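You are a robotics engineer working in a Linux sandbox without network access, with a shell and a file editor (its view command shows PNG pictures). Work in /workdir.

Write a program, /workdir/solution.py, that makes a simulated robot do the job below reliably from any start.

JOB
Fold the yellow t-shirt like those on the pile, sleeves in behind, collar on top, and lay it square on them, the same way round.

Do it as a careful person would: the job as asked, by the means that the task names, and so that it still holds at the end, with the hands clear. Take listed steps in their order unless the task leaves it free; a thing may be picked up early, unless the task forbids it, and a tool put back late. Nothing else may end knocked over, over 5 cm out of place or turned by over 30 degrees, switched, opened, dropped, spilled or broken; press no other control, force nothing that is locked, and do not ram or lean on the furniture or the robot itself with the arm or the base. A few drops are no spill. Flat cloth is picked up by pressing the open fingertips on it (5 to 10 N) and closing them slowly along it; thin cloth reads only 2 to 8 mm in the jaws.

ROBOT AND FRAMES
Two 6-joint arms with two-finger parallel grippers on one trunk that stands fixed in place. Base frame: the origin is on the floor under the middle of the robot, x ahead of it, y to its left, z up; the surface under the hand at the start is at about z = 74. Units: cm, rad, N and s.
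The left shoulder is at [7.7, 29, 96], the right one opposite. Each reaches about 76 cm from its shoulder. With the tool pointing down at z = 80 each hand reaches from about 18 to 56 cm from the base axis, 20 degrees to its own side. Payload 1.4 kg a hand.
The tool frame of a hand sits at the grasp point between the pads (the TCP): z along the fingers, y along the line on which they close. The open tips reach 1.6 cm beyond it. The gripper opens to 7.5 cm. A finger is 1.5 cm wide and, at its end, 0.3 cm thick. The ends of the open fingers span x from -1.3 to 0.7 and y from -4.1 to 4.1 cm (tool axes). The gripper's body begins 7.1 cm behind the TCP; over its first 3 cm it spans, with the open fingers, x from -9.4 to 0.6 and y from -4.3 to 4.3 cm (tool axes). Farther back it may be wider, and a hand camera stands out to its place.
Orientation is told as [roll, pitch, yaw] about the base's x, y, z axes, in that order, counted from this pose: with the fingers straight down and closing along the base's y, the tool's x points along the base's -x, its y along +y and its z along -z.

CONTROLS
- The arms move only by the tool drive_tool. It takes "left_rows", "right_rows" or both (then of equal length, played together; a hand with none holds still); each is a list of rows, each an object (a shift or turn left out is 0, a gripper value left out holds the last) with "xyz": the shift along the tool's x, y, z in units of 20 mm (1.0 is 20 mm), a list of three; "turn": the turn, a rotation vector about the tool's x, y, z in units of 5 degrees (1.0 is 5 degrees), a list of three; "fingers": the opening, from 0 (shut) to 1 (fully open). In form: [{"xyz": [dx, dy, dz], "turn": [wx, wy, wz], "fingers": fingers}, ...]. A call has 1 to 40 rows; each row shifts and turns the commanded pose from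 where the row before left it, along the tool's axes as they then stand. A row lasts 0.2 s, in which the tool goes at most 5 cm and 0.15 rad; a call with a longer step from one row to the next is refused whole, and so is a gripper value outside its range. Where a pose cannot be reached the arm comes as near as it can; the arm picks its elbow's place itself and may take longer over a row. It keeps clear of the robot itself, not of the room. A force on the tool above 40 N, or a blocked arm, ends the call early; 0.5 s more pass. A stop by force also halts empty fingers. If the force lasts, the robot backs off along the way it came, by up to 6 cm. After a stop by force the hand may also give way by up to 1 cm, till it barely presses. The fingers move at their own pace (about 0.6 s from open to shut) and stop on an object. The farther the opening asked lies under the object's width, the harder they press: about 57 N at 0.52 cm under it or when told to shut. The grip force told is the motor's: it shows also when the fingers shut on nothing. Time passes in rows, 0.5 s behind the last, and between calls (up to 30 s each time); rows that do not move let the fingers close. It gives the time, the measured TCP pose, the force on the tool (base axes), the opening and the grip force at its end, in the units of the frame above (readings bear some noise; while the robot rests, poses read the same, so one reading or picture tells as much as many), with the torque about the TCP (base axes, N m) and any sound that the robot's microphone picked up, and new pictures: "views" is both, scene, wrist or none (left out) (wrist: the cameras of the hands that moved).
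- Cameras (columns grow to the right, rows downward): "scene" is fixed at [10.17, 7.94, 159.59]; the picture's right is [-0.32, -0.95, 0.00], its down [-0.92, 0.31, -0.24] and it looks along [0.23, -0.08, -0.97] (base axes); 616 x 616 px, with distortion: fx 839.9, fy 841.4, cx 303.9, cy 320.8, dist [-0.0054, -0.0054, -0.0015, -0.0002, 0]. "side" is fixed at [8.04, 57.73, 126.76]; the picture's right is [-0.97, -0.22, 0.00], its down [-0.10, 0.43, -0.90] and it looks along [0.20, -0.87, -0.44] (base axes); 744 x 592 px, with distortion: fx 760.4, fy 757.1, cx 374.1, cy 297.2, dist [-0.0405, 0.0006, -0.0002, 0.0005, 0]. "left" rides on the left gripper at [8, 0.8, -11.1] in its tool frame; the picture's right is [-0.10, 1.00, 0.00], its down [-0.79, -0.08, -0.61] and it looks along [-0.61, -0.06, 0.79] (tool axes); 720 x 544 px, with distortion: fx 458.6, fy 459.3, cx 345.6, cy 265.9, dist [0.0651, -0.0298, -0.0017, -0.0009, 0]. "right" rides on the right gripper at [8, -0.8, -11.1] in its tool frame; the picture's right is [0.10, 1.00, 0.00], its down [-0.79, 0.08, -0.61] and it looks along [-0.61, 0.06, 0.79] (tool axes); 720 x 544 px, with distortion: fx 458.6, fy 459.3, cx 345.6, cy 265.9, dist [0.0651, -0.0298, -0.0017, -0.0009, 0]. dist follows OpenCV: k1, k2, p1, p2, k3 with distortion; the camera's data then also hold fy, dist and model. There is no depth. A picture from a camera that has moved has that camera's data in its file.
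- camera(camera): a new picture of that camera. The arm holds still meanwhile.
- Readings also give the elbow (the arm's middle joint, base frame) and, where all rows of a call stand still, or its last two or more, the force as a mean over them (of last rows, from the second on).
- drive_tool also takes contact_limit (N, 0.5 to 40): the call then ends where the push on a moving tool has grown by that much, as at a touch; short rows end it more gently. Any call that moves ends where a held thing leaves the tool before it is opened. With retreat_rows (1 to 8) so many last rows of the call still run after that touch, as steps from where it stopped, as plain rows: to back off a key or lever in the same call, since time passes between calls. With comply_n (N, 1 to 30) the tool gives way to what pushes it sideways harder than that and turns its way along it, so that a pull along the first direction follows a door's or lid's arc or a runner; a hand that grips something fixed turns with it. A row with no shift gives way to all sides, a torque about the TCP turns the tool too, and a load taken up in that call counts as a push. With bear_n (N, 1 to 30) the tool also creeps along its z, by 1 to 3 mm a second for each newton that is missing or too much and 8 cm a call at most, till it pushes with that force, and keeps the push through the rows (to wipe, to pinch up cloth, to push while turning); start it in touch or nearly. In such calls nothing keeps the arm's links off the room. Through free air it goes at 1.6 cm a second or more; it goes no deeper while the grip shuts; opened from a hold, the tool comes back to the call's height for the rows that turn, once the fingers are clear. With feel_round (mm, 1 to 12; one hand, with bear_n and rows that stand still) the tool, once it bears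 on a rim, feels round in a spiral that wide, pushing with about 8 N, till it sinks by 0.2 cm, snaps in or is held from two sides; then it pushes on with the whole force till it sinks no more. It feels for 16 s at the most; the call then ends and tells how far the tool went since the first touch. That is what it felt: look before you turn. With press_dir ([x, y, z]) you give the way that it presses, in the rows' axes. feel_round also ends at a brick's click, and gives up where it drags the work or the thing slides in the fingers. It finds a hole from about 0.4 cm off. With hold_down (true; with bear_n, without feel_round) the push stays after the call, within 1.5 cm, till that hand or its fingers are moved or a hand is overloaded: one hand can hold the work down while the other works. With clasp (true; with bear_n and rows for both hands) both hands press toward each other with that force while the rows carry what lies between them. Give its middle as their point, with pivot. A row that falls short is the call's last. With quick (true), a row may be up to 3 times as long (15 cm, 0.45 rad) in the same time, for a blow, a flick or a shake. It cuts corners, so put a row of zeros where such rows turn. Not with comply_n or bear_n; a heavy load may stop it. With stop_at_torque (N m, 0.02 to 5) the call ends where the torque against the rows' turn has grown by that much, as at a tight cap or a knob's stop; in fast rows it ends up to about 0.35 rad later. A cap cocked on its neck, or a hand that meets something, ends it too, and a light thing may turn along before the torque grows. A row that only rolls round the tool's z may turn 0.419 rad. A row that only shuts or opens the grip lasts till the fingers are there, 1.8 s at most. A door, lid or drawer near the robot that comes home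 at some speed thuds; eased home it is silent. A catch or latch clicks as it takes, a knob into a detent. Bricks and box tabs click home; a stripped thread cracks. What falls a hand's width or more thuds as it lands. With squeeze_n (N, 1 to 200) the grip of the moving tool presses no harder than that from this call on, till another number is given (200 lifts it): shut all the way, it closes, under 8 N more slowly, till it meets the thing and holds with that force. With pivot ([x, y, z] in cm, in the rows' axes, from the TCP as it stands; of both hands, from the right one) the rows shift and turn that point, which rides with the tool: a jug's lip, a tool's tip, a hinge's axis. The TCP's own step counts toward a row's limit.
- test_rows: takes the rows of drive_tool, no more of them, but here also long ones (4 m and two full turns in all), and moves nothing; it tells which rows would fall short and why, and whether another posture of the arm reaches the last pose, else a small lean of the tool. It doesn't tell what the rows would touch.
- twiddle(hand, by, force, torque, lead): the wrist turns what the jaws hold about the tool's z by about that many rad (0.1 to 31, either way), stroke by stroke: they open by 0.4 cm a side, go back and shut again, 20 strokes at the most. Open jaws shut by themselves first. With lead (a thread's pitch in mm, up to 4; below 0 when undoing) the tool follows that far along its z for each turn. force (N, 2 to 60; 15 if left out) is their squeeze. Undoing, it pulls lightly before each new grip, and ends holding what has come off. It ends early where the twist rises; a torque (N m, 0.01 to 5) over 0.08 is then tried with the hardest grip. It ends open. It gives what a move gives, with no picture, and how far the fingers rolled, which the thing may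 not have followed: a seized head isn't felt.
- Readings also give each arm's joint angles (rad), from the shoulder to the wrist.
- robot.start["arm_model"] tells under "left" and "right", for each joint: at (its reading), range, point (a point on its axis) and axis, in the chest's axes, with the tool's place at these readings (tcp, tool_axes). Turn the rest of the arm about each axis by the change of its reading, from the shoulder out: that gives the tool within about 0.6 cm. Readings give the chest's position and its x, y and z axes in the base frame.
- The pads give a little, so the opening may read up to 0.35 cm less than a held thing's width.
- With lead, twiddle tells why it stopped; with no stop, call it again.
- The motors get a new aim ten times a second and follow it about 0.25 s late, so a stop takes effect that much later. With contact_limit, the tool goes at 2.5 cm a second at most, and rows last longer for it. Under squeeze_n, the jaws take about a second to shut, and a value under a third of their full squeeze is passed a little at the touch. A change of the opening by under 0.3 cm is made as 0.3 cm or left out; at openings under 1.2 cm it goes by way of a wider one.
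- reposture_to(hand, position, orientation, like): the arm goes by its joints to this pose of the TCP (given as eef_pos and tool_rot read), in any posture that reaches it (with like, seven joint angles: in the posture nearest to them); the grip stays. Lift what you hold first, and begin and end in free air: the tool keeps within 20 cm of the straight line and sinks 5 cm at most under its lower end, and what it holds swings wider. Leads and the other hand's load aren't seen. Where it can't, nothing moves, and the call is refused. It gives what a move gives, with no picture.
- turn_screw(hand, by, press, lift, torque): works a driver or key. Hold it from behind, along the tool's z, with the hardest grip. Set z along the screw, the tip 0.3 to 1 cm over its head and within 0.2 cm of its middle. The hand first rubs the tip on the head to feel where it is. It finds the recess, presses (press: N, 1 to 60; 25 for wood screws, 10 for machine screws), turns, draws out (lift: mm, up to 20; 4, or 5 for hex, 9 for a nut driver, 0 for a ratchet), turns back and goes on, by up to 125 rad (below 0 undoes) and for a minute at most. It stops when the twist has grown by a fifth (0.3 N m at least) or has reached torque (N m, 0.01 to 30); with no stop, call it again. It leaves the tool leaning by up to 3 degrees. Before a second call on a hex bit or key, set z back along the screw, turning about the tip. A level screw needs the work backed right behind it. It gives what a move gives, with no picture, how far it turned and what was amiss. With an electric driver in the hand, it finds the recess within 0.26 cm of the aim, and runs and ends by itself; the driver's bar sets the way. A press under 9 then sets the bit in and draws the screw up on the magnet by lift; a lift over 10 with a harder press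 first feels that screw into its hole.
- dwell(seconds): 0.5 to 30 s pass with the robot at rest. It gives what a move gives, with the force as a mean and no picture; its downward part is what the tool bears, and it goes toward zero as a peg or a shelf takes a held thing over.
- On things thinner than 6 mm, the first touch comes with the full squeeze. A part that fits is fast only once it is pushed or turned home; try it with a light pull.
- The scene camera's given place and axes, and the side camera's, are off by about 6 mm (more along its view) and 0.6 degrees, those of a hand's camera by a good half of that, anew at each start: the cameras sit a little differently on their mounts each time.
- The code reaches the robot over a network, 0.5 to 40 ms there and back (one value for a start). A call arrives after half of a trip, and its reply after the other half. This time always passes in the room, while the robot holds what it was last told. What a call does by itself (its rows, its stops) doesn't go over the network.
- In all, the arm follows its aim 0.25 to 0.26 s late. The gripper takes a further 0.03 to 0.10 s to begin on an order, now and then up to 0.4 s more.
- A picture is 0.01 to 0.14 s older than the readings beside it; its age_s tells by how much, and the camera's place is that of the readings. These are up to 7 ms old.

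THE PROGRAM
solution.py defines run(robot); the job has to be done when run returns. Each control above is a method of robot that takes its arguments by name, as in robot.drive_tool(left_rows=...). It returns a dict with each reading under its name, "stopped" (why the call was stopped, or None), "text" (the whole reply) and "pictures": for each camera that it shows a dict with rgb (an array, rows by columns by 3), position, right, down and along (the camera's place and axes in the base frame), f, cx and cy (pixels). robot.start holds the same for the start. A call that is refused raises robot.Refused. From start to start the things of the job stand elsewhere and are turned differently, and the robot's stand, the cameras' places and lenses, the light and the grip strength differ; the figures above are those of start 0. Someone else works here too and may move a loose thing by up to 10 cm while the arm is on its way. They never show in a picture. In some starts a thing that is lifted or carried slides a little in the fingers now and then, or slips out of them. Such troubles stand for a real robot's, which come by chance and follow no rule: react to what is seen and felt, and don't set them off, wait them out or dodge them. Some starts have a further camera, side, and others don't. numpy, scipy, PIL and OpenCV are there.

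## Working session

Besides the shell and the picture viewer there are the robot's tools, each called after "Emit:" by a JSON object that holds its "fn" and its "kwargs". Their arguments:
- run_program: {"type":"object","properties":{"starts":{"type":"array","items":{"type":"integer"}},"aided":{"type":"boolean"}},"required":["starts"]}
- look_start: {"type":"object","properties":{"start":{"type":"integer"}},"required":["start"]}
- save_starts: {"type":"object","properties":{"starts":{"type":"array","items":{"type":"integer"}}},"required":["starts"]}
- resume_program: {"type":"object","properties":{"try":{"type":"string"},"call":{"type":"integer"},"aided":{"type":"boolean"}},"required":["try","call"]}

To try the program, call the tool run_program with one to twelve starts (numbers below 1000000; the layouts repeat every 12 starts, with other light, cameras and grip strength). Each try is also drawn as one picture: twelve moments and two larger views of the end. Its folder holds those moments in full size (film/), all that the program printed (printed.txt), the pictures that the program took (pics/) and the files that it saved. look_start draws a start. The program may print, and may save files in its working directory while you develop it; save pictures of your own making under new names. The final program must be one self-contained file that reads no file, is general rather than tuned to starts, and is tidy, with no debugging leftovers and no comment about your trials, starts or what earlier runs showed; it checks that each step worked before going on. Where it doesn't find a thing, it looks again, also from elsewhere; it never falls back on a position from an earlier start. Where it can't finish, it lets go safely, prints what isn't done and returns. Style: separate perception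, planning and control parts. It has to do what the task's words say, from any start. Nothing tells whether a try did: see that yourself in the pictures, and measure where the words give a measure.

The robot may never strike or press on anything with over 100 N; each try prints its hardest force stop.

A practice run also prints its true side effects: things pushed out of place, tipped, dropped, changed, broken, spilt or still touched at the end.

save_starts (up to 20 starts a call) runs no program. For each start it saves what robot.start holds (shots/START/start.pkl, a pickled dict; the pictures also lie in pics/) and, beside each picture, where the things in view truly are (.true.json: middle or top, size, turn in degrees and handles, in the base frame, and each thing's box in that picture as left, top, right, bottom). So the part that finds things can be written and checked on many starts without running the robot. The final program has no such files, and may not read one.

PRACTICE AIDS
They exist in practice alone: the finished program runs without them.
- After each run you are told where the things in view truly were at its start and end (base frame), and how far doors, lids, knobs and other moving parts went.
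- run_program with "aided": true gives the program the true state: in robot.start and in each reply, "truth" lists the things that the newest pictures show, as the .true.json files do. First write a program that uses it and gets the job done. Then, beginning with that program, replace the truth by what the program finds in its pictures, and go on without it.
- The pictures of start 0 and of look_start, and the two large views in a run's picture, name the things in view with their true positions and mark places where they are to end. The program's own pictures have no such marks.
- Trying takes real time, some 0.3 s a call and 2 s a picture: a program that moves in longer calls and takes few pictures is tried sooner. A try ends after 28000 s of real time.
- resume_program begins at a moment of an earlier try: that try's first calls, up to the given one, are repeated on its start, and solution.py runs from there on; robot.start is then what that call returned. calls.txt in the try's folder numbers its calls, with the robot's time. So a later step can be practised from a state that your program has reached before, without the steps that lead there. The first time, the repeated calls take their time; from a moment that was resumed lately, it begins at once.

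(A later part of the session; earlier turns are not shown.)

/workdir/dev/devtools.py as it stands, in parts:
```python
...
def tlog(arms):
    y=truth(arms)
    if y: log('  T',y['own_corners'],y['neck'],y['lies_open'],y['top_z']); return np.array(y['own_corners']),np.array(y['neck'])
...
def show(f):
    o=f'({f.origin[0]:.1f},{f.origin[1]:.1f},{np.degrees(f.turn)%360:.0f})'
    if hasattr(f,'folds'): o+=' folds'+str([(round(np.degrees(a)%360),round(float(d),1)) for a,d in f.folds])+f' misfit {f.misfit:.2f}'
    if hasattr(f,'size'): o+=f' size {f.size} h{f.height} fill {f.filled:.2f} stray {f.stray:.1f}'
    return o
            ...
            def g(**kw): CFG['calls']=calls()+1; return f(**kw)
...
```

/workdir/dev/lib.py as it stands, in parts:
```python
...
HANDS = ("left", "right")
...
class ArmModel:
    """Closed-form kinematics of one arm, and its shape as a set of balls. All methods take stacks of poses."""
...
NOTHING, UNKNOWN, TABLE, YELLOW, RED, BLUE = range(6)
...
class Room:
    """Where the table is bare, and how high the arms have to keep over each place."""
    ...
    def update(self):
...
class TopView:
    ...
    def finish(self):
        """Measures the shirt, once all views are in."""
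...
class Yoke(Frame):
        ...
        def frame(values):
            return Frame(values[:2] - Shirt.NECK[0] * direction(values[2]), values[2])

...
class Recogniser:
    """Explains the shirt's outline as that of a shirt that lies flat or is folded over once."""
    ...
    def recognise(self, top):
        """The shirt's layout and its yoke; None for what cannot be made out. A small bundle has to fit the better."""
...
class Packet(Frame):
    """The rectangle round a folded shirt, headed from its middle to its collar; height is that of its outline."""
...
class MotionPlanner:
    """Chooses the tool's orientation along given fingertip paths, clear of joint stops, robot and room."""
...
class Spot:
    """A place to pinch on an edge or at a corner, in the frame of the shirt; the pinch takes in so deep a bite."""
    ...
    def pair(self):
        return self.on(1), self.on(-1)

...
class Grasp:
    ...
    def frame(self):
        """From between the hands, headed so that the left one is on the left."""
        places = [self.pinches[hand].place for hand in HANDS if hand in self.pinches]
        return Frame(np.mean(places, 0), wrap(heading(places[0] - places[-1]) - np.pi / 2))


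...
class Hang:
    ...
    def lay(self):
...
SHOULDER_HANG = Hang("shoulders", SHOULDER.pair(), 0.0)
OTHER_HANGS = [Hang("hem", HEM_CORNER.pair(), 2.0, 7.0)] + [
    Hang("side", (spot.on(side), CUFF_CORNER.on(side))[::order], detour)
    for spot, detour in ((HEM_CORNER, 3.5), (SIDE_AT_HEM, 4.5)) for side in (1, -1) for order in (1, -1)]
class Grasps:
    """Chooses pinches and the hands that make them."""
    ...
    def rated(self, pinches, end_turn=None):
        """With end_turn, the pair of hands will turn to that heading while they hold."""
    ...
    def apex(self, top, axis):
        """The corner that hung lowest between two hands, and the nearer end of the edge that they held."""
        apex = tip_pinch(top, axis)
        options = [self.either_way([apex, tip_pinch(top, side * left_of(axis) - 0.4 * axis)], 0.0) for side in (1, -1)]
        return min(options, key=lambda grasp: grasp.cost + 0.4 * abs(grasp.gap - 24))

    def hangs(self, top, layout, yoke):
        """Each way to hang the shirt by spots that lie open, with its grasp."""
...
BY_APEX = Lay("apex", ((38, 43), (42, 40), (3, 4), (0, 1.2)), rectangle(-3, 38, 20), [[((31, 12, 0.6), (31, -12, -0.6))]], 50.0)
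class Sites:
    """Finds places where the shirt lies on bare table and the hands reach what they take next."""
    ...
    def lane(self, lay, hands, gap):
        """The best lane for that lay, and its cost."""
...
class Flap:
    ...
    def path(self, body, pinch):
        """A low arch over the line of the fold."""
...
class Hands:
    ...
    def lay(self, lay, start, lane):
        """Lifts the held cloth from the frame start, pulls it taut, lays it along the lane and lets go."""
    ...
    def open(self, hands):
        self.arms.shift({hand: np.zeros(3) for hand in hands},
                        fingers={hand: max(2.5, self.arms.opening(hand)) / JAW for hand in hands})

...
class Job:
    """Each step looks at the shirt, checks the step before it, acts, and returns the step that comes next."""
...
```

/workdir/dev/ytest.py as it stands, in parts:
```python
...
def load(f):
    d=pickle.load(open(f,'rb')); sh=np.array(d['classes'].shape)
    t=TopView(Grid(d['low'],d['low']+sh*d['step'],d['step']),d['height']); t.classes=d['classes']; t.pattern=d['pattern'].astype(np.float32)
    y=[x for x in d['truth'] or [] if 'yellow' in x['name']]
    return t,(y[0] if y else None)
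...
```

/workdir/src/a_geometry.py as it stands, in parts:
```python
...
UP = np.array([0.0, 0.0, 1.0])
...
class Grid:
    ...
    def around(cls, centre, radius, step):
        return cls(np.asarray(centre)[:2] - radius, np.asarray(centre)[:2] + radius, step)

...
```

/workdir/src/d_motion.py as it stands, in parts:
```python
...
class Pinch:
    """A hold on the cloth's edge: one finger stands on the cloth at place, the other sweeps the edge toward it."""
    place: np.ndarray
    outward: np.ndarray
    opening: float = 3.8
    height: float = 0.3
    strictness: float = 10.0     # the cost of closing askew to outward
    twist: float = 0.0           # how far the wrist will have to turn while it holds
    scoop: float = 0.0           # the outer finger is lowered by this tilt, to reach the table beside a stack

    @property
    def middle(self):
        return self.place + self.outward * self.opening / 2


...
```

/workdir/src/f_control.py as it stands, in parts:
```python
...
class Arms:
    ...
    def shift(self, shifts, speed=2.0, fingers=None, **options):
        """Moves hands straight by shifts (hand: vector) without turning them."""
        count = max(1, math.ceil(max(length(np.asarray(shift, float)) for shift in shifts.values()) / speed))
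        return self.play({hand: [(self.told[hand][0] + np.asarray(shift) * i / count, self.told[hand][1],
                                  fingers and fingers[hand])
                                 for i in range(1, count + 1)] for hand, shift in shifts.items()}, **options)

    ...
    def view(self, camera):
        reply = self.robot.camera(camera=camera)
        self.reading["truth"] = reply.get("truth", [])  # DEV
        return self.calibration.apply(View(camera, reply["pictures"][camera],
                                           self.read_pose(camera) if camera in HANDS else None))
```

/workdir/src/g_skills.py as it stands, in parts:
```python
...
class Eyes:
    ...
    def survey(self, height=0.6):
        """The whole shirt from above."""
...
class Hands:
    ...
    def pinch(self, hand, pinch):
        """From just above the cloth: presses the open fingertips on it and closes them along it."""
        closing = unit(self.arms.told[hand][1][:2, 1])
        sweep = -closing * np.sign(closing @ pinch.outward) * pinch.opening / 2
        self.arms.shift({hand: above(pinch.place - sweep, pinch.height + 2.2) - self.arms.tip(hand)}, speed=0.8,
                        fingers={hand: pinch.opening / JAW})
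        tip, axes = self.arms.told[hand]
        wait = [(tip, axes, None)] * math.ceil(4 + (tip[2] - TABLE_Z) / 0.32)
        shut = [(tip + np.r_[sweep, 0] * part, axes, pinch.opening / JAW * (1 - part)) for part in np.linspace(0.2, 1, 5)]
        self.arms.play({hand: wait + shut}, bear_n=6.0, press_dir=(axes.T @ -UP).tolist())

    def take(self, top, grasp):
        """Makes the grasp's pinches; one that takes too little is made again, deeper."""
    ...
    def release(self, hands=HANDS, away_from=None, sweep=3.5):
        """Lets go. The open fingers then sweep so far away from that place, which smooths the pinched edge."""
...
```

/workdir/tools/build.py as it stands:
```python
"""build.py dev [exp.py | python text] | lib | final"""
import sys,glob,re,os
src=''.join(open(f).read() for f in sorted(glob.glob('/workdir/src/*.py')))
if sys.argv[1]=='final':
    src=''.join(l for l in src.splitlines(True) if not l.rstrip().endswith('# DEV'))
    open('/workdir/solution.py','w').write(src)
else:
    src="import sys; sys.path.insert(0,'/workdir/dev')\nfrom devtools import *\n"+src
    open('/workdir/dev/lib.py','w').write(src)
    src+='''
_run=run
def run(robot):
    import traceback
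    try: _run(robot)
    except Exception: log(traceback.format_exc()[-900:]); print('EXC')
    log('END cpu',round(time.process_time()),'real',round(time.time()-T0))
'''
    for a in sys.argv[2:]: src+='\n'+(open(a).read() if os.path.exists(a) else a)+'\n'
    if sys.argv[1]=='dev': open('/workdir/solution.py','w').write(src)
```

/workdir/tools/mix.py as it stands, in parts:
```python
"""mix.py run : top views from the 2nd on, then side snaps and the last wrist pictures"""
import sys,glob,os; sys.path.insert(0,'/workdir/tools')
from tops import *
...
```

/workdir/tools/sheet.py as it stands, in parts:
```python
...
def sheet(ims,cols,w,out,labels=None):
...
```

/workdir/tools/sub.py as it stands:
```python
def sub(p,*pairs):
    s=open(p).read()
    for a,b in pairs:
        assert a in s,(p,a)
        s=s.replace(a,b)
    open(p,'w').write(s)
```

```bash
cd /workdir; cat > dev/otest.py <<'EOF'
import sys,glob,pickle; sys.path.insert(0,'/workdir/dev')
import lib; from lib import *
from ytest import load
lib.log=lambda *a:None
rec=Recogniser()
for d in sorted(glob.glob(f'/workdir/runs/{sys.argv[1]}_start*'),key=lambda d:int(d.split('start')[-1])):
    n=d.split('start')[-1]; st=pickle.load(open(sorted(glob.glob(d+'/state0*.pkl'))[-1],'rb')); m=pickle.load(open(f'/workdir/dev/models/{n}.pkl','rb'))
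    room=Room(); room.seen=st['seen']; room.pile=Packet(**st['pile'][1]); room.update()
    P=MotionPlanner({h:ArmModel(m,h) for h in HANDS},room); G=Grasps(P); S=Sites(P); o=[]
    for f in sorted(glob.glob(d+'/top*.pkl'))[2:]:
        t,y=load(f)
        if (t.classes==YELLOW).sum()<(t.classes==RED).sum(): continue
        t.finish()
        if t.area<500: continue
        L,Y=rec.recognise(t); op=list(G.hangs(t,L,Y)); a=G.apex(t,np.array([1.,0]))
        o.append(f"{int(f[-6:-4])}:a{t.area:.0f}{'L' if L else ''}{'Y' if Y else ''}"+''.join(f" {h.name[:2]}{h.detour}/{g.cost:.1f}" for h,g in op)+('' if op else f" D{a.gap:.0f}/{a.cost:.1f}"))
    print(n,' | '.join(o))
    print('   lanes',[(h.name[:2],show(l),round(c,1)) for h in [SHOULDER_HANG]+OTHER_HANGS[:3] for l,c in [S.lane(h.lay(),HANDS,h.width)]],[(show(l),round(c,1)) for l,c in [S.lane(BY_APEX,HANDS,28)]],flush=True)
EOF
python3 tools/build.py dev "CFG['snap']=()"; timeout 500 python3 dev/otest.py 052
```

```text
0 8:a568 D22/0.6 | 11:a566 D31/0.1 | 17:a503 D31/0.2 | 18:a521 D33/0.1 | 19:a625 D29/0.1
   lanes [('sh', '(28.5,0.0,0)', 2.3), ('he', '(25.5,1.5,0)', 0.7), ('si', '(37.5,45.0,300)', 12.9), ('si', '(25.5,-3.0,0)', 7.9)] [('(25.5,6.0,0)', 1.3)]
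1 6:a792LY si3.5/3.1 si4.5/2.2 | 7:a1099LY he2.0/0.3 si3.5/4.6 si3.5/1.8 si4.5/3.3 si4.5/4.8 | 8:a1096LY sh0.0/0.4 he2.0/2.5 si3.5/1.6 si4.5/3.8 | 9:a1089LY sh0.0/0.3 si3.5/3.5 si4.5/4.1 si4.5/3.8 | 10:a1088LY sh0.0/0.3 si3.5/3.5 si4.5/4.1 si4.5/3.8 | 11:a1176LY sh0.0/0.3 he2.0/0.9 | 12:a919L D33/1.0 | 13:a891L D33/2.3 | 14:a683 D36/1.4 | 18:a546 D39/0.4
   lanes [('sh', '(28.5,12.0,0)', 3.0), ('he', '(25.5,12.0,0)', 0.9), ('si', '(34.5,48.0,310)', 12.6), ('si', '(24.0,12.0,350)', 16.5)] [('(25.5,10.5,0)', 1.4)]
2 4:a501 D24/1.2 | 5:a504 D33/0.7 | 6:a692LY si3.5/2.3 si4.5/1.1 | 7:a1076LY si3.5/1.4 si4.5/2.7 | 8:a984LY sh0.0/1.4 | 9:a952L he2.0/0.7 si3.5/2.2 si4.5/1.6 | 10:a951L he2.0/0.7 si3.5/2.2 si4.5/1.6 | 11:a810L si3.5/4.7 | 12:a810L si3.5/4.7 | 13:a1158LY si3.5/2.6 si4.5/1.2 | 14:a1206LY sh0.0/0.8 si3.5/1.9 si4.5/1.2 | 15:a672LY he2.0/3.1 si3.5/0.6 | 16:a1047LY si3.5/3.4 si3.5/2.8 si4.5/3.5 si4.5/3.0 | 17:a957L si3.5/3.0 si4.5/2.8
   lanes [('sh', '(28.5,9.0,0)', 2.8), ('he', '(25.5,7.5,0)', 0.7), ('si', '(37.5,45.0,300)', 12.9), ('si', '(25.5,3.0,0)', 14.5)] [('(25.5,7.5,0)', 1.3)]
3 5:a522 D23/0.6 | 6:a877LY sh0.0/0.5 | 7:a1097LY sh0.0/0.4 he2.0/0.7 si3.5/4.3 si4.5/3.1 si4.5/3.8 | 8:a1097LY sh0.0/0.4 he2.0/0.6 si3.5/4.2 si4.5/3.3 si4.5/3.8 | 9:a990LY sh0.0/0.4 he2.0/0.9 si3.5/3.9 si3.5/1.3 si4.5/3.9 | 10:a712 D28/0.4 | 11:a713 D28/0.4 | 12:a527 D34/1.0 | 16:a820LY si3.5/3.9 si3.5/3.3 si4.5/3.4 si4.5/2.0 | 17:a1103LY sh0.0/3.0 si3.5/1.5 si4.5/1.7 | 18:a828 D31/1.5 | 19:a925LY sh0.0/0.7 si3.5/4.4 si3.5/1.6 si4.5/2.1
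   lanes [('sh', '(28.5,4.5,0)', 2.5), ('he', '(25.5,3.0,0)', 0.7), ('si', '(37.5,45.0,300)', 13.1), ('si', '(25.5,0.0,0)', 10.4)] [('(25.5,6.0,0)', 1.4)]
4 5:a546 D35/1.1 | 6:a526 D32/0.9 | 8:a859L D37/0.6 | 9:a1134LY sh0.0/0.4 he2.0/0.5 si4.5/3.1 si4.5/3.8 | 10:a940LY sh0.0/0.5 he2.0/2.7 si3.5/2.6 si4.5/3.3 | 11:a920LY sh0.0/0.4 si3.5/2.5 si4.5/3.2 | 12:a796 D34/0.8 | 13:a715 D33/0.7 | 14:a716 D33/0.7 | 15:a912L he2.0/3.4 si3.5/0.6 si4.5/0.8 | 16:a912L he2.0/3.4 si3.5/0.6 si4.5/0.8 | 17:a1052LY sh0.0/2.1 si3.5/1.5 si4.5/2.7 si4.5/0.8
   lanes [('sh', '(28.5,0.0,0)', 2.3), ('he', '(25.5,1.5,0)', 0.7), ('si', '(28.5,27.0,340)', 20.0), ('si', '(25.5,-3.0,0)', 7.9)] [('(27.0,0.0,0)', 1.4)]
5 4:a510 D31/0.2 | 7:a534 D39/0.1 | 8:a818LY sh0.0/0.6 si3.5/1.7 si3.5/2.9 si4.5/2.0 | 9:a1086LY sh0.0/1.1 si4.5/1.6 | 10:a1134LY sh0.0/0.4 he2.0/0.6 si4.5/3.2 | 11:a903LY sh0.0/0.4 si3.5/2.6 si4.5/4.6 | 12:a734 D35/0.7 | 13:a694 D33/0.9 | 14:a670 D34/0.9 | 20:a829LY sh0.0/0.7 si3.5/2.1 si4.5/2.4
   lanes [('sh', '(28.5,0.0,0)', 2.3), ('he', '(25.5,-1.5,0)', 0.7), ('si', '(36.0,40.5,300)', 14.3), ('si', '(25.5,-3.0,0)', 7.9)] [('(25.5,6.0,0)', 1.3)]
6 5:a532 D38/0.8 | 6:a820LY sh0.0/2.0 si3.5/4.2 si3.5/2.2 si4.5/2.9 si4.5/2.3 | 7:a1010L D37/0.9 | 8:a1077LY sh0.0/0.3 he2.0/3.3 si4.5/4.6 si4.5/4.8 | 9:a941L he2.0/2.2 | 10:a901L D34/1.0 | 11:a788 D31/2.4 | 12:a737 D31/2.3 | 13:a737 D31/2.3 | 14:a541 D21/0.7 | 17:a877LY sh0.0/1.3 si3.5/4.5 si3.5/2.4 si4.5/2.3 | 18:a1019L si3.5/4.8 si4.5/2.5 | 19:a1019L he2.0/4.6 si3.5/4.8 si4.5/2.5 | 20:a1035LY sh0.0/0.4 | 21:a1035LY sh0.0/0.4 | 22:a1128LY sh0.0/0.3 he2.0/3.1 si4.5/2.6
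   lanes [('sh', '(33.0,10.5,0)', 3.3), ('he', '(30.0,12.0,0)', 1.1), ('si', '(39.0,46.5,300)', 13.5), ('si', '(36.0,36.0,300)', 20.8)] [('(31.5,15.0,350)', 2.8)]
7 5:a503 D34/0.1 | 6:a639Y sh0.0/0.6 | 7:a636Y sh0.0/0.6 | 8:a827Y sh0.0/1.4 | 13:a577 D22/0.7 | 14:a519 D32/0.1 | 15:a586 D33/0.2 | 18:a573 D29/0.1
   lanes [('sh', '(28.5,7.5,0)', 2.7), ('he', '(25.5,7.5,0)', 0.7), ('si', '(37.5,45.0,300)', 12.9), ('si', '(24.0,4.5,0)', 12.9)] [('(25.5,6.0,0)', 1.3)]
8 5:a528 D35/0.8 | 8:a583 D28/0.1 | 11:a504 D33/1.2 | 12:a651 D36/1.7 | 13:a1065LY sh0.0/2.0 he2.0/1.5 si3.5/0.6 si4.5/0.5 | 14:a848L he2.0/0.5 si3.5/2.1 si4.5/1.7 | 15:a848L he2.0/0.5 si3.5/2.1 si4.5/1.7 | 16:a1031LY sh0.0/0.4 he2.0/0.2 si3.5/3.2 si3.5/4.9 | 17:a984L he2.0/1.2 si4.5/3.1 | 18:a984L he2.0/1.2 si4.5/3.2 | 19:a827L si3.5/4.3 si4.5/2.6 si4.5/4.3 | 20:a828L si3.5/4.3 si4.5/2.6 si4.5/4.5 | 21:a1055LY si3.5/2.4 si4.5/2.2
   lanes [('sh', '(28.5,6.0,0)', 2.6), ('he', '(25.5,9.0,0)', 0.7), ('si', '(34.5,48.0,310)', 12.6), ('si', '(24.0,12.0,350)', 15.8)] [('(25.5,6.0,0)', 1.4)]
9 4:a507 D25/0.4 | 6:a521 D34/0.4 | 7:a773L si3.5/0.4 si4.5/0.5 | 8:a969LY si4.5/1.1 | 9:a1101LY D36/0.8 | 10:a980L D33/0.9 | 11:a864 D23/3.0 | 14:a813L he2.0/4.0 si3.5/0.5 si4.5/1.7
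   lanes [('sh', '(33.0,7.5,0)', 3.2), ('he', '(30.0,9.0,0)', 1.1), ('si', '(39.0,46.5,300)', 13.5), ('si', '(36.0,36.0,300)', 22.1)] [('(30.0,6.0,0)', 2.6)]
10 6:a656 D35/2.0 | 7:a1122LY si4.5/2.1 | 8:a1133LY D28/5.8 | 9:a1150LY D25/2.0 | 10:a1159LY D25/9.8 | 11:a1145LY si4.5/4.2 | 12:a1151LY si4.5/2.5 | 13:a570 D38/1.6
   lanes [('sh', '(36.0,24.0,350)', 7.4), ('he', '(34.5,28.5,350)', 4.1), ('si', '(40.5,46.5,300)', 19.3), ('si', '(37.5,39.0,300)', 42.6)] [('(34.5,31.5,340)', 21.7)]
11 6:a885LY si3.5/1.6 si4.5/1.2 | 7:a1082LY he2.0/0.8 si3.5/4.3 si4.5/2.7 | 8:a1093LY he2.0/0.5 | 9:a1116LY he2.0/0.5 | 10:a1100LY he2.0/0.5 | 11:a1113LY he2.0/0.4 si3.5/4.4 | 12:a1103LY sh0.0/1.5 | 13:a558Y sh0.0/0.7 | 14:a555 D31/0.2 | 15:a745LY si3.5/1.7 | 16:a1069L D31/0.8
   lanes [('sh', '(30.0,15.0,10)', 3.6), ('he', '(25.5,13.5,0)', 0.9), ('si', '(34.5,48.0,310)', 12.6), ('si', '(24.0,13.5,350)', 21.9)] [('(27.0,30.0,350)', 6.8)]
```

Emit:
{"fn": "resume_program", "kwargs": {"try": "069_start5", "call": 298, "aided": true}}

```text
start 5: the program ran to its end; ended at 561 s after 73 calls; force stops 0; side effects: none; picture: runs/073_start5/film.png
truly, at the start (base frame, cm): yellow t-shirt middle [38.1, -11.4, 76.2], its own corners (two of the hem, then the upper outer ends) [[31.6, -14.7, 75.7], [32.6, -11.6, 74.1], [37.8, -14.3, 74.1], [35.1, -0.2, 74.1]], the middle of its top edge [41.9, -10.6, 74.4], 24% lying open; folded red t-shirt middle [29.7, -39.1, 79.1], turned -88.0 degrees; folded white t-shirt middle [29.7, -39.6, 77.0], turned -87.0 degrees; folded blue t-shirt middle [30.2, -39.1, 75.0], turned -90.0 degrees
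truly, at the end (base frame, cm): yellow t-shirt middle [28.2, -41.1, 81.9], its own corners (two of the hem, then the upper outer ends) [[32.3, -45.2, 80.5], [34.1, -43.8, 81.8], [31.3, -40.0, 81.1], [28.2, -34.5, 80.2]], the middle of its top edge [38.4, -38.9, 80.3], 28% lying open; folded red t-shirt middle [29.7, -39.1, 79.1], turned -88.0 degrees; folded white t-shirt middle [29.7, -39.6, 77.0], turned -87.0 degrees; folded blue t-shirt middle [30.2, -39.1, 75.0], turned -90.0 degrees
```

```bash
cd /workdir; grep -v '^t=' runs/073_start5/log.txt | cut -c1-220; W=450 S=42 python3 tools/tops.py 073
```

```text
resumed /workdir/runs/070_start5/state0298.pkl 0.0
STEP fold_side t 445.2 call 298
  T [[60.1, 5.6, 74.6], [57.7, -2.8, 75.1], [32.4, 0.5, 74.7], [33.7, -4.1, 75.1]] [24.6, -1.3, 74.2] 0.52 77.2
  SURVEY 1 area 644 t 450.1 cpu 2 real 10
  STRIP (43.0,-0.5,185) size [38.  17.8] h0.6 fill 0.95 stray 0.9
  pinch {'left': (array([27.6,  4.3]), -2.0, array([-12., -41.])), 'right': (array([28.6, -8. ]), 1.0, array([-9., 23.]))} 1.13
  close left [-0.1 -0.1] 0.42
  close right [-0.1  0.1] 0.61
  weak left 0.0
  HELD [0.27, 0.34] 12.3
  HALVE (28.1,-1.8,5)
  hem [27.5 27.7 27.7 28.  27.8 28.1 28.1 28.3 28.4 28.3 28.6] 27.2
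STEP lay_on_pile t 491.4 call 322
  violation 3.88
  violation 4.87
  violation 8.78
  skipped a view
  violation 1.83
  violation 3.38
  violation 8.23
  skipped a view
  T [[55.2, 4.2, 74.7], [51.7, -4.2, 74.7], [50.2, -0.5, 75.2], [45.3, 4.5, 74.9]] [55.5, 1.5, 74.8] 0.29 78.1
  SURVEY 2 area 303 t 505.6 cpu 7 real 116
  PILE (29.1,-39.2,1) size [18.5 17.4] h5.5 fill 0.94 stray 0.2
  T [[55.2, 4.2, 74.7], [51.7, -4.2, 74.7], [50.2, -0.5, 75.2], [45.3, 4.5, 74.9]] [55.5, 1.5, 74.8] 0.29 78.1
  SURVEY 3 area 342 t 509.0 cpu 8 real 119
  PACKET (46.8,-0.3,7) size [18.8 19.4] h1.5 fill 0.94 stray 0.3 [-1.4  0.9]
  pinch {'left': (array([49.8,  7.4]), 0.0, array([  1., -11.])), 'right': (array([51.5, -6.2]), -1.0, array([11., 13.]))} 0.08
  close left [-0.3  0.6] 0.44
  close right [-0.8 -0.4] 0.35
  HELD [0.48, 0.6] 13.7
STEP inspect t 542.3 call 355
  violation 3.4
  violation 5.66
  violation 9.0
  skipped a view
  violation 2.11
  violation 3.9
  violation 8.47
  skipped a view
  T [[32.3, -45.2, 80.5], [34.1, -43.8, 81.8], [31.3, -40.0, 81.1], [28.2, -34.5, 80.2]] [38.4, -38.9, 80.3] 0.28 85.5
  SURVEY 4 area 356 t 557.8 cpu 14 real 237
  FINAL (29.2,-41.5,7) size [18.8 20.9] h8.0 fill 0.91 stray 0.4 [ 0.1 -2.3] 6.0
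END cpu 14 real 239
```

View /workdir/v/a.jpg

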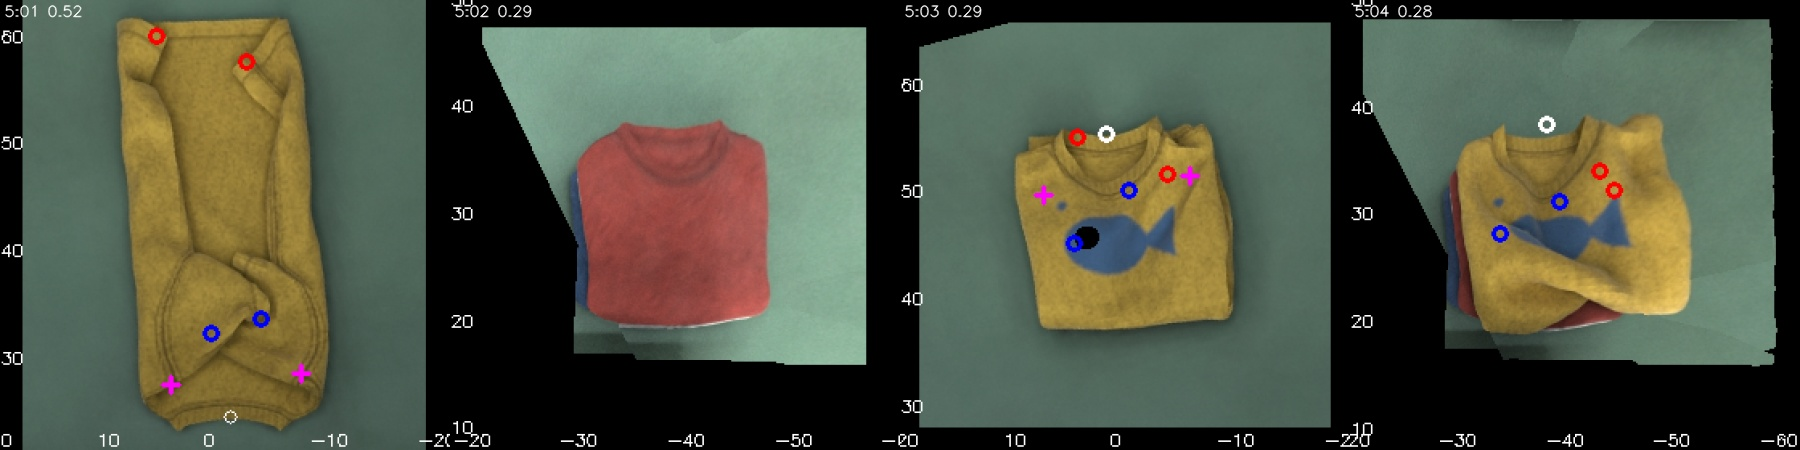

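View /workdir/runs/073_start5/film.png

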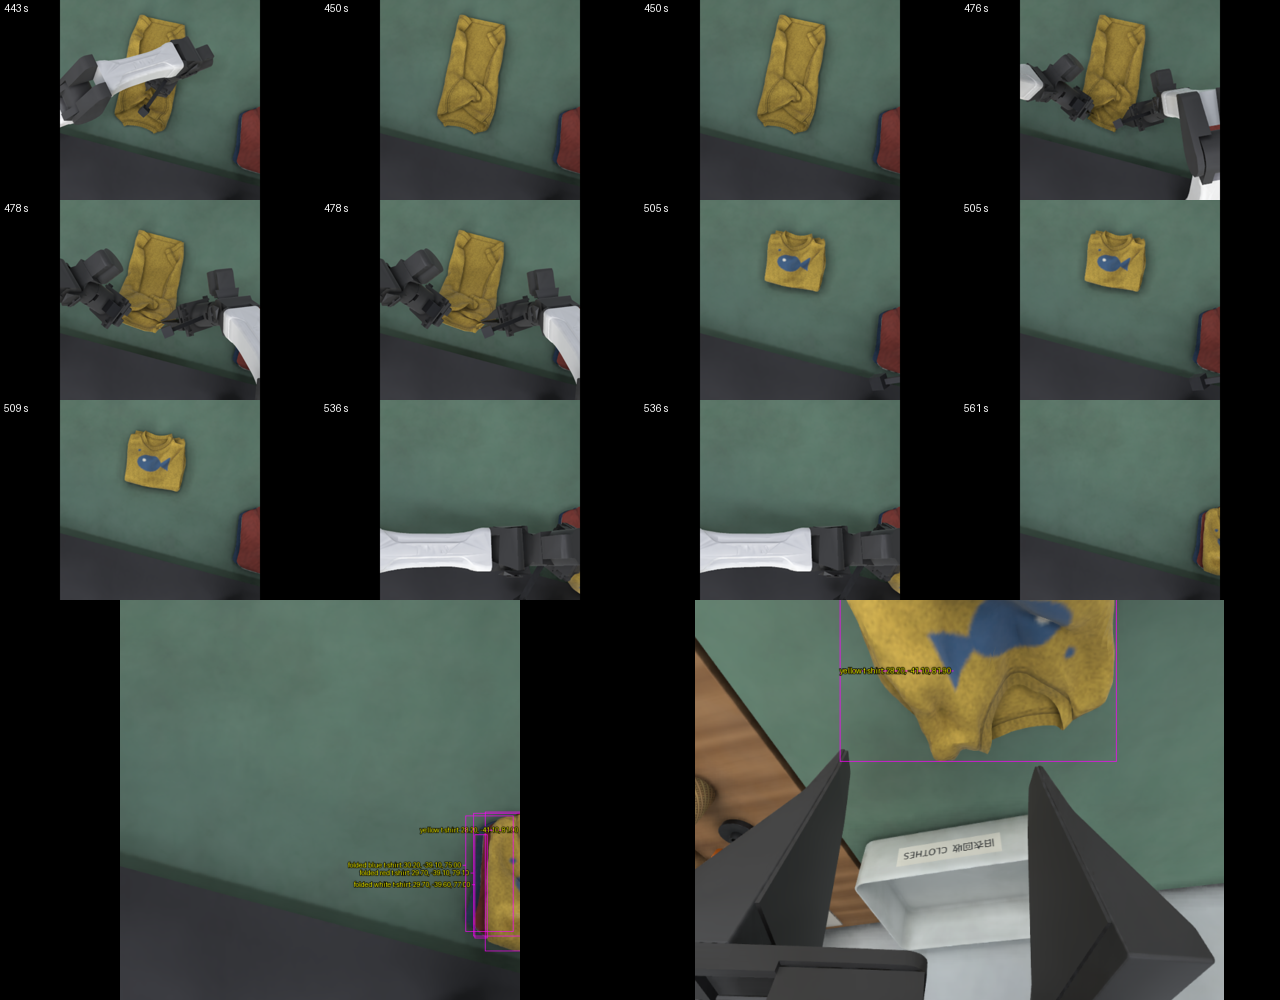

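```bash
cd /workdir; sed -n '/PACKET/,/STEP inspect/p' runs/073_start5/log.txt | cut -c1-200; echo; sed -n '/PACKET/,/STEP inspect/p' runs/072_start5/log.txt | cut -c1-200; sed -n '/STRIP/,/HALVE/p' runs/073_start5/log.txt | cut -c1-200; ls runs/073_start5/pics | tail -20
```

```text
  PACKET (46.8,-0.3,7) size [18.8 19.4] h1.5 fill 0.94 stray 0.3 [-1.4  0.9]
  pinch {'left': (array([49.8,  7.4]), 0.0, array([  1., -11.])), 'right': (array([51.5, -6.2]), -1.0, array([11., 13.]))} 0.08
t=514.6 (4s) l:[48.6 9.3 79.5] e[-0.7 -0. -0. ] 2.0d F[ 4. -1. -1.] w3.86 r:[51.6 -8.4 79.5] e[-0.2 -0.2 0. ] 2.0d F[-5. -2. 0.] w3.89  
t=515.4 (0s) l:[49.2 9.1 79.3] e[-0.1 -0.2 -0.1] 0.9d F[ 5. -1. -1.] w3.86 r:[51.5 -8.2 79.5] e[-0.3 -0.  0. ] 1.3d F[-5. -2. 0.] w3.89  
  close left [-0.3  0.6] 0.44
  close right [-0.8 -0.4] 0.35
t=516.7 (2s) l:[49.8 8.9 77.6] e[-0.1 -0.2 0.3] 1.0d F[-4. 2. 1.] w3.86  
t=521.2 (12s) l:[50.4 6.9 74.5] e[ 0.3 -0.3 -0. ] 1.7d F[-3. 3. 8.] w0.48  
t=522.4 (4s) r:[51.6 -8.2 77.1] e[-0.7 -0.2 -0. ] 1.5d F[-5. -1. 0.] w3.89  
t=526.8 (17s) r:[51.6 -6.3 74.4] e[-0.4 -0.2 0. ] 1.1d F[-4. -4. 9.] w0.6  
  HELD [0.48, 0.6] 13.7
t=535.5 (38s) l:[ 19.7 -31.5 96.1] e[ 0.1 0.4 -0.6] 2.0d F[-1. 4. -0.] w0.45 r:[ 19.8 -46.1 97. ] e[ 0. -0.2 -0.3] 1.8d F[ 0. 1. -1.] w0.48  
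t=539.3 (20s) l:[ 33. -32.2 83. ] e[-0.3 -0.3 0. ] 1.1d F[ 0. -1. 1.] w0.45 r:[ 33.1 -45.8 82.9] e[-0.5 -0.1 -0.1] 0.4d F[-0. -0. 1.] w0.48  
t=540.2 (3s) l:[ 33.2 -32.4 83.2] e[-0.2 -0.5 0.2] 1.1d F[-3. 5. 0.] w2.45 r:[ 33.2 -45.8 82.8] e[-0.4 -0.2 -0.2] 0.5d F[-0. -0. 2.] w2.46  
t=542.3 (6s) l:[ 33.3 -31.3 89.2] e[-0. -0.7 -0.2] 1.5d F[-0. 0. -1.] w2.45 r:[ 33.6 -47.4 88.9] e[-0.1 -0.2 -0.5] 1.2d F[ 1. -0. -0.] w2.46  
STEP inspect t 542.3 call 355

  PACKET (46.7,-0.3,9) size [19.1 18.8] h1.5 fill 0.95 stray 0.5
  pinch {'left': (array([49.7,  7.1]), 0.0, array([  2., -11.])), 'right': (array([51.8, -5.9]), -1.0, array([10., 13.]))} 0.09
t=502.9 (5s) l:[48.7 9.7 78.9] e[-0.4 0.4 -0.4] 2.0d F[ 5. -1. -1.] w3.91 r:[52.2 -7.7 79.7] e[0.1 0.2 0.2] 1.0d F[-5. -2. 0.] w3.89  
t=503.7 (0s) l:[49.2 9.2 79. ] e[ 0.1 -0.1 -0.3] 0.6d F[ 5. -2. -2.] w3.91 r:[52.3 -7.9 79.7] e[ 0.2 -0.  0.2] 0.4d F[-5. -2. 0.] w3.89  
  close left [-0.4  0.4] 0.4
  close right [-0.4 -0.6] 0.35
t=505.0 (3s) l:[49.6 8.9 77.7] e[0.2 0. 0.2] 0.7d F[-2. 2. 0.] w3.91  
t=509.8 (16s) l:[50.1 6.5 74.8] e[ 0.3 -0.5 -0. ] 1.4d F[-3. 4. 7.] w0.74  
t=511.1 (6s) r:[51.9 -7.8 77.3] e[-0.1 -0.2 0.3] 0.7d F[ 0. -0. 1.] w3.89  
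t=515.5 (20s) r:[51.8 -6.1 74.4] e[ 0.1 -0.3 -0. ] 0.3d F[-2. -3. 10.] w0.41  
  HELD [0.74, 0.41] 13.2
t=518.7 (19s) l:[45.4 5.9 96.2] e[ 0.4 -0.3 -0.6] 1.5d F[ 1. 1. -1.] w0.43 r:[47.4 -6.9 96.3] e[ 0.4 -0.1 -0.5] 1.6d F[ 1. 0. -3.] w0.39  
t=524.5 (26s) l:[ 19.9 -32.5 96.6] e[ 0.3 0.5 -0.4] 2.0d F[-1. 4. -1.] w0.42 r:[ 19.7 -45.7 97.1] e[-0.3 0.5 0. ] 0.3d F[-0. 2. -2.] w0.38  
  drop 14.098536235919099
t=528.2 (15s) l:[ 33.5 -32.6 82.4] e[-0.2 -0. -0.1] 1.6d F[-2. 5. 0.] w0.42 r:[ 33.5 -45.6 82.6] e[-0.6 0.1 0.1] 0.6d F[0. 0. 0.] w0.38  
t=529.1 (4s) l:[ 33.8 -32.9 82.7] e[ 0.2 -0.4 0.2] 1.6d F[-2. 6. 0.] w2.52 r:[ 33.6 -45.7 82.5] e[-0.4 0.1 0. ] 0.3d F[ 1. -1. 0.] w2.48  
t=531.0 (6s) l:[ 33.9 -30.5 88.1] e[ 0.4 -0.5 -0.4] 1.5d F[-0. -1. -2.] w2.52 r:[ 34.1 -48.4 88.3] e[-0.1 -0.1 -0.2] 1.0d F[ 1. 1. -1.] w2.48  
STEP inspect t 531.0 call 351
  STRIP (43.0,-0.5,185) size [38.  17.8] h0.6 fill 0.95 stray 0.9
  pinch {'left': (array([27.6,  4.3]), -2.0, array([-12., -41.])), 'right': (array([28.6, -8. ]), 1.0, array([-9., 23.]))} 1.13
t=456.2 (5s) l:[25.5 5.7 78.8] e[-0.1 0.6 -0.3] 2.0d F[-1. -0. 0.] w4.3 r:[26.5 -9.2 79.1] e[-0.3 -0.1 0. ] 1.3d F[-0. -1. 1.] w4.3  
t=456.9 (0s) l:[25.9 5.3 79. ] e[ 0.3 0.2 -0.1] 0.7d F[-2. -0. 1.] w4.3 r:[26.8 -9.1 79. ] e[ 0. -0. -0.1] 0.6d F[1. 0. 1.] w4.3  
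  close left [-0.1 -0.1] 0.42
  close right [-0.1  0.1] 0.61
t=458.3 (3s) l:[25.6 5.1 76.8] e[ 0.3 0.2 -0.1] 0.8d F[1. 0. 1.] w4.3  
t=463.1 (12s) l:[27.8 3.9 74.5] e[ 0.2 -0.1 -0. ] 1.4d F[-2. 0. 2.] w0.0  
  weak left 0.0
t=464.1 (3s) l:[28.1 3.6 74.6] e[ 0.4 -0.4 0.1] 2.0d F[-1. 1. 3.] w2.51  
t=465.0 (2s) l:[27.9 3.7 76.9] e[ 0.2 -0.3 -0.2] 1.5d F[-0. 0. -3.] w2.51  
t=466.3 (1s) l:[25.5 5.4 76.7] e[-0.1 0.1 -0.3] 0.6d F[ 2. -0. -1.] w5.19  
t=470.7 (9s) l:[28.1 3.5 74.3] e[ 0. -0.8 -0. ] 2.7d F[-2. 2. 10.] w0.27  
t=471.8 (3s) r:[26.8 -9.2 76.8] e[-0.2 0. -0.1] 0.9d F[-0. 1. 0.] w4.3  
t=476.2 (16s) r:[28.1 -7.8 73.8] e[-0.7 0.2 0. ] 2.8d F[-3. -3. 8.] w0.34  
  HELD [0.27, 0.34] 12.3
  HALVE (28.1,-1.8,5)
360_scene.json
360_scene.png
371_right.json
371_right.png
375_right.json
375_right.png
380_right.json
380_right.png
383_scene.json
383_scene.png
387_left.json
387_left.png
388_right.json
388_right.png
406_right.json
406_right.png
410_right.json
410_right.png
414_right.json
414_right.png
```

```bash
cd /workdir; python3 - <<'EOF'
import sys; sys.path.insert(0,'/workdir/tools')
from sub import sub
sub('src/d_motion.py',("""    scoop: float = 0.0 ""","""    force: float = 6.0
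    scoop: float = 0.0 """))
sub('src/g_skills.py',("bear_n=6.0","bear_n=pinch.force"))
EOF
cat > exp/p7.py <<'EOF'
def lay_on_pile(job):
    H=job.hands; A=job.arms
    for back,bite,sc,force in TRIALS:
        top=job.eyes.survey(1.5); packet=Packet.around(top,job.expected.turn); log('  PACKET',show(packet),'TRIAL',back,bite,sc,force)
        side=Spot((packet.size[0]/2-back,packet.size[1]/2),(0,1),edge_at,bite,6.0)
        grasp=job.grasps.rated({h:spot.pinch(top,packet.to_table,height=1.0,scoop=sc,force=force) for h,spot in zip(HANDS,side.pair())},0.0)
        H.take(top,grasp); A.view('side')
        A.shift({h:6*UP for h in HANDS})
        for c in ('side','left','right'): A.view(c)
        tlog(A)
        A.shift({h:-4.5*UP for h in HANDS}); H.release(away_from=grasp.frame.origin,sweep=2.5)
    job.eyes.survey(1.5)
Job.lay_on_pile=lay_on_pile
EOF
python3 tools/build.py dev exp/p7.py "TRIALS=[(5.5,3.8,0.3,6),(4,2.6,0.2,6),(7,3.8,0.15,9)]"; cat tools/sheet.py
```

```text
import sys,cv2,numpy as np
def sheet(ims,cols,w,out,labels=None):
    T=[]
    for i,im in enumerate(ims):
        if isinstance(im,str):
            lab=im; im=cv2.imread(im)
        h=int(round(im.shape[0]*w/im.shape[1]))
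        im=cv2.resize(im,(w,h),interpolation=cv2.INTER_AREA)
        if labels: cv2.putText(im,str(labels[i]),(4,16),0,0.5,(255,255,255),1,cv2.LINE_AA)
        T.append(im)
    H=max(t.shape[0] for t in T)
    rows=(len(T)+cols-1)//cols
    S=np.zeros((rows*H,cols*w,3),np.uint8)
    for i,t in enumerate(T):
        S[(i//cols)*H:(i//cols)*H+t.shape[0],(i%cols)*w:(i%cols+1)*w]=t
    cv2.imwrite(out,S)
if __name__=='__main__':
    out,cols,w=sys.argv[1],int(sys.argv[2]),int(sys.argv[3])
    f=sys.argv[4:]
    sheet(f,cols,w,out,[x.replace('/pics','').replace('.png','')[-24:] for x in f])
```

Emit:
{"fn": "resume_program", "kwargs": {"try": "073_start5", "call": 322, "aided": true}}

```text
start 5: the program ran to its end; ended at 516 s after 13 calls; force stops 0; side effects: given tee is still touched; picture: runs/074_start5/film.png
truly, at the start (base frame, cm): yellow t-shirt middle [38.1, -11.4, 76.2], its own corners (two of the hem, then the upper outer ends) [[31.6, -14.7, 75.7], [32.6, -11.6, 74.1], [37.8, -14.3, 74.1], [35.1, -0.2, 74.1]], the middle of its top edge [41.9, -10.6, 74.4], 24% lying open; folded red t-shirt middle [29.7, -39.1, 79.1], turned -88.0 degrees; folded white t-shirt middle [29.7, -39.6, 77.0], turned -87.0 degrees; folded blue t-shirt middle [30.2, -39.1, 75.0], turned -90.0 degrees
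truly, at the end (base frame, cm): yellow t-shirt middle [46.7, -0.3, 75.4], its own corners (two of the hem, then the upper outer ends) [[55.6, 2.9, 75.6], [51.7, -3.2, 74.5], [50.1, 0.0, 75.7], [45.6, 3.4, 74.9]], the middle of its top edge [55.8, 1.2, 75.3], 24% lying open; folded red t-shirt middle [29.7, -39.1, 79.1], turned -88.0 degrees; folded white t-shirt middle [29.7, -39.6, 77.0], turned -87.0 degrees
EXC
```

```bash
cd /workdir; tail -22 runs/074_start5/log.txt | cut -c1-200; ls runs/074_start5/pics; python3 -c "
import pickle;s=pickle.load(open('shots/5/start.pkl','rb'));print(s['pictures'].keys())"; for i in 0 1 2 3 4 5 6 7 8 9 10 11; do ls shots/$i/pics | grep -c side.png; done | xargs
```

```text
    try: _run(robot)
         ~~~~^^^^^^^
  File "solution.py", line 1995, in run
    if not Job(robot).run():
           ~~~~~~~~~~~~~~^^
  File "solution.py", line 1822, in run
    step, misses = step(), 0
                   ~~~~^^
  File "solution.py", line 2011, in lay_on_pile
    H.take(top,grasp); A.view('side')
                       ~~~~~~^^^^^^^^
  File "solution.py", line 1505, in view
    return self.calibration.apply(View(camera, reply["pictures"][camera],
           ~~~~~~~~~~~~~~~~~~~~~~^^^^^^^^^^^^^^^^^^^^^^^^^^^^^^^^^^^^^^^^
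                                       self.read_pose(camera) if camera in HANDS else None))
                                       ^^^^^^^^^^^^^^^^^^^^^^^^^^^^^^^^^^^^^^^^^^^^^^^^^^^^^
  File "solution.py", line 386, in apply
    view.correct(self.errors[view.name] @ self.effects(view))
                 ~~~~~~~~~~~^^^^^^^^^^^
KeyError: 'side'

END cpu 3 real 144
370_scene.json
370_scene.png
374_left.json
374_left.png
375_right.json
375_right.png
380_side.json
380_side.png
dict_keys(['scene', 'right', 'left', 'side'])
1 1 1 1 1 1 1 1 1 1 1 1
```

```bash
cd /workdir; sed -i "s/H.take(top,grasp); A.view('side')/H.take(top,grasp); A.robot.camera(camera='side')/; s/for c in ('side','left','right'): A.view(c)/A.robot.camera(camera='side'); A.view('left'); A.view('right')/" exp/p7.py; python3 tools/build.py dev exp/p7.py "TRIALS=[(5.5,3.8,0.3,6),(4,2.6,0.2,6),(7,3.8,0.15,9)]"
```

```text
(no output)
```

Emit:
{"fn": "resume_program", "kwargs": {"try": "073_start5", "call": 322, "aided": true}}

```text
start 5: the program ran to its end; ended at 587 s after 66 calls; force stops 0; side effects: none; picture: runs/075_start5/film.png
truly, at the start (base frame, cm): yellow t-shirt middle [38.1, -11.4, 76.2], its own corners (two of the hem, then the upper outer ends) [[31.6, -14.7, 75.7], [32.6, -11.6, 74.1], [37.8, -14.3, 74.1], [35.1, -0.2, 74.1]], the middle of its top edge [41.9, -10.6, 74.4], 24% lying open; folded red t-shirt middle [29.7, -39.1, 79.1], turned -88.0 degrees; folded white t-shirt middle [29.7, -39.6, 77.0], turned -87.0 degrees; folded blue t-shirt middle [30.2, -39.1, 75.0], turned -90.0 degrees
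truly, at the end (base frame, cm): yellow t-shirt middle [47.6, -2.0, 75.3], its own corners (two of the hem, then the upper outer ends) [[56.6, 3.1, 74.8], [52.8, -6.3, 74.8], [50.6, -1.8, 75.0], [46.4, 2.0, 75.7]], the middle of its top edge [56.6, 1.2, 75.0], 29% lying open; folded red t-shirt middle [29.7, -39.1, 79.1], turned -88.0 degrees; folded white t-shirt middle [29.7, -39.6, 77.0], turned -87.0 degrees; folded blue t-shirt middle [30.2, -39.1, 75.0], turned -90.0 degrees
```

```bash
cd /workdir; grep -v '^t=' runs/075_start5/log.txt | cut -c1-200; cat > tools/peek.py <<'EOF'
import sys,glob,cv2,numpy as np,json
sys.path.insert(0,'/workdir/tools'); from sheet import sheet
d=glob.glob(f'/workdir/runs/{sys.argv[1]}_start*')[0]; F=sorted(glob.glob(d+'/pics/*.png')); T=[];L=[]
for i,f in enumerate(F):
    im=cv2.imread(f)
    if 'side' in f:
        m=(im[...,2].astype(int)-im[...,0]>45)&(im[...,1].astype(int)-im[...,0]>30)&(im[...,1]>0.65*im[...,2]); import scipy.ndimage as N; l,n=N.label(N.binary_opening(m)); c=np.argwhere(l==1+np.bincount(l.ravel())[1:].argmax()).mean(0).astype(int)
        P=np.pad(im,((200,200),(200,200),(0,0))); T.append(P[c[0]+200-100:c[0]+200+82,c[1]+200-120:c[1]+200+120]); L.append(f[-12:])
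    elif i>1 and ('side' in F[i-1] or 'side' in F[i-2]) and 'scene' not in f: T.append(im); L.append(f[-13:])
T=[cv2.resize(np.clip(t*1.5,0,255).astype(np.uint8),(720,544),interpolation=cv2.INTER_CUBIC) for t in T]
sheet(T,4,460,'/workdir/v/a.jpg',L)
EOF
python3 tools/peek.py 075
```

```text
resumed /workdir/runs/074_start5/state0322.pkl 0.0
STEP lay_on_pile t 491.4 call 322
  T [[55.2, 4.2, 74.7], [51.7, -4.2, 74.7], [50.2, -0.5, 75.2], [45.3, 4.5, 74.9]] [55.5, 1.5, 74.8] 0.29 78.1
  SURVEY 1 area 342 t 497.7 cpu 2 real 9
  PACKET (46.9,-0.2,6) size [18.8 19.5] h1.5 fill 0.93 stray 0.4 TRIAL 5.5 3.8 0.3 6
  pinch {'left': (array([50.1,  6.2]), 0.0, array([  2., -17.])), 'right': (array([51.3, -5.1]), -1.0, array([ 4., 18.]))} 0.05
  close left [-0.4  0.4] 0.36
  close right [-0.3 -0.3] 0.34
  HELD [0.41, 0.63] 11.4
  T [[56.1, 3.9, 74.7], [52.1, -4.2, 77.1], [50.8, -0.9, 75.3], [46.0, 3.6, 75.0]] [56.4, 1.3, 76.3] 0.24 82.1
  T [[56.0, 3.7, 74.8], [51.6, -5.3, 74.8], [50.2, -1.1, 75.0], [45.7, 3.5, 75.0]] [55.9, 1.0, 74.8] 0.28 78.4
  SURVEY 2 area 338 t 525.6 cpu 5 real 83
  PACKET (47.3,-1.0,9) size [19.3 19.2] h1.5 fill 0.91 stray 0.2 TRIAL 4 2.6 0.2 6
  pinch {'left': (array([51.8,  6.9]), 0.0, array([  2., -11.])), 'right': (array([53.8, -6. ]), -2.0, array([16., 14.]))} 0.14
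  close left [-0.1  0.3] 0.54
  close right [ 0.1 -0.3] 0.35
  HELD [0.32, 0.5] 13.0
  T [[56.5, 3.4, 74.8], [52.4, -5.4, 77.1], [50.8, -1.4, 75.2], [46.0, 2.9, 75.0]] [56.5, 1.2, 76.7] 0.27 81.3
  T [[56.5, 3.0, 74.8], [52.2, -6.4, 74.7], [50.6, -1.7, 75.0], [46.0, 2.8, 75.0]] [56.2, 0.8, 74.8] 0.29 78.3
  SURVEY 3 area 344 t 558.5 cpu 7 real 158
  PACKET (47.9,-1.9,9) size [19.3 19.8] h1.5 fill 0.90 stray 0.3 TRIAL 7 3.8 0.15 9
  pinch {'left': (array([49.5,  4.5]), 0.0, array([-5., -9.])), 'right': (array([51.3, -6.7]), -1.0, array([11., 10.]))} 0.32
  close left [-0.1  0.3] 0.45
  close right [ 0.  -0.4] 0.36
  HELD [0.48, 0.62] 11.4
  T [[56.7, 2.9, 74.8], [52.8, -5.8, 77.3], [51.0, -1.9, 75.2], [46.7, 2.1, 75.8]] [57.1, 1.2, 77.4] 0.25 82.2
  T [[56.6, 3.1, 74.8], [52.8, -6.3, 74.8], [50.6, -1.8, 75.0], [46.4, 2.0, 75.7]] [56.6, 1.2, 75.0] 0.29 78.2
  SURVEY 4 area 346 t 586.9 cpu 10 real 234
END cpu 10 real 234
```

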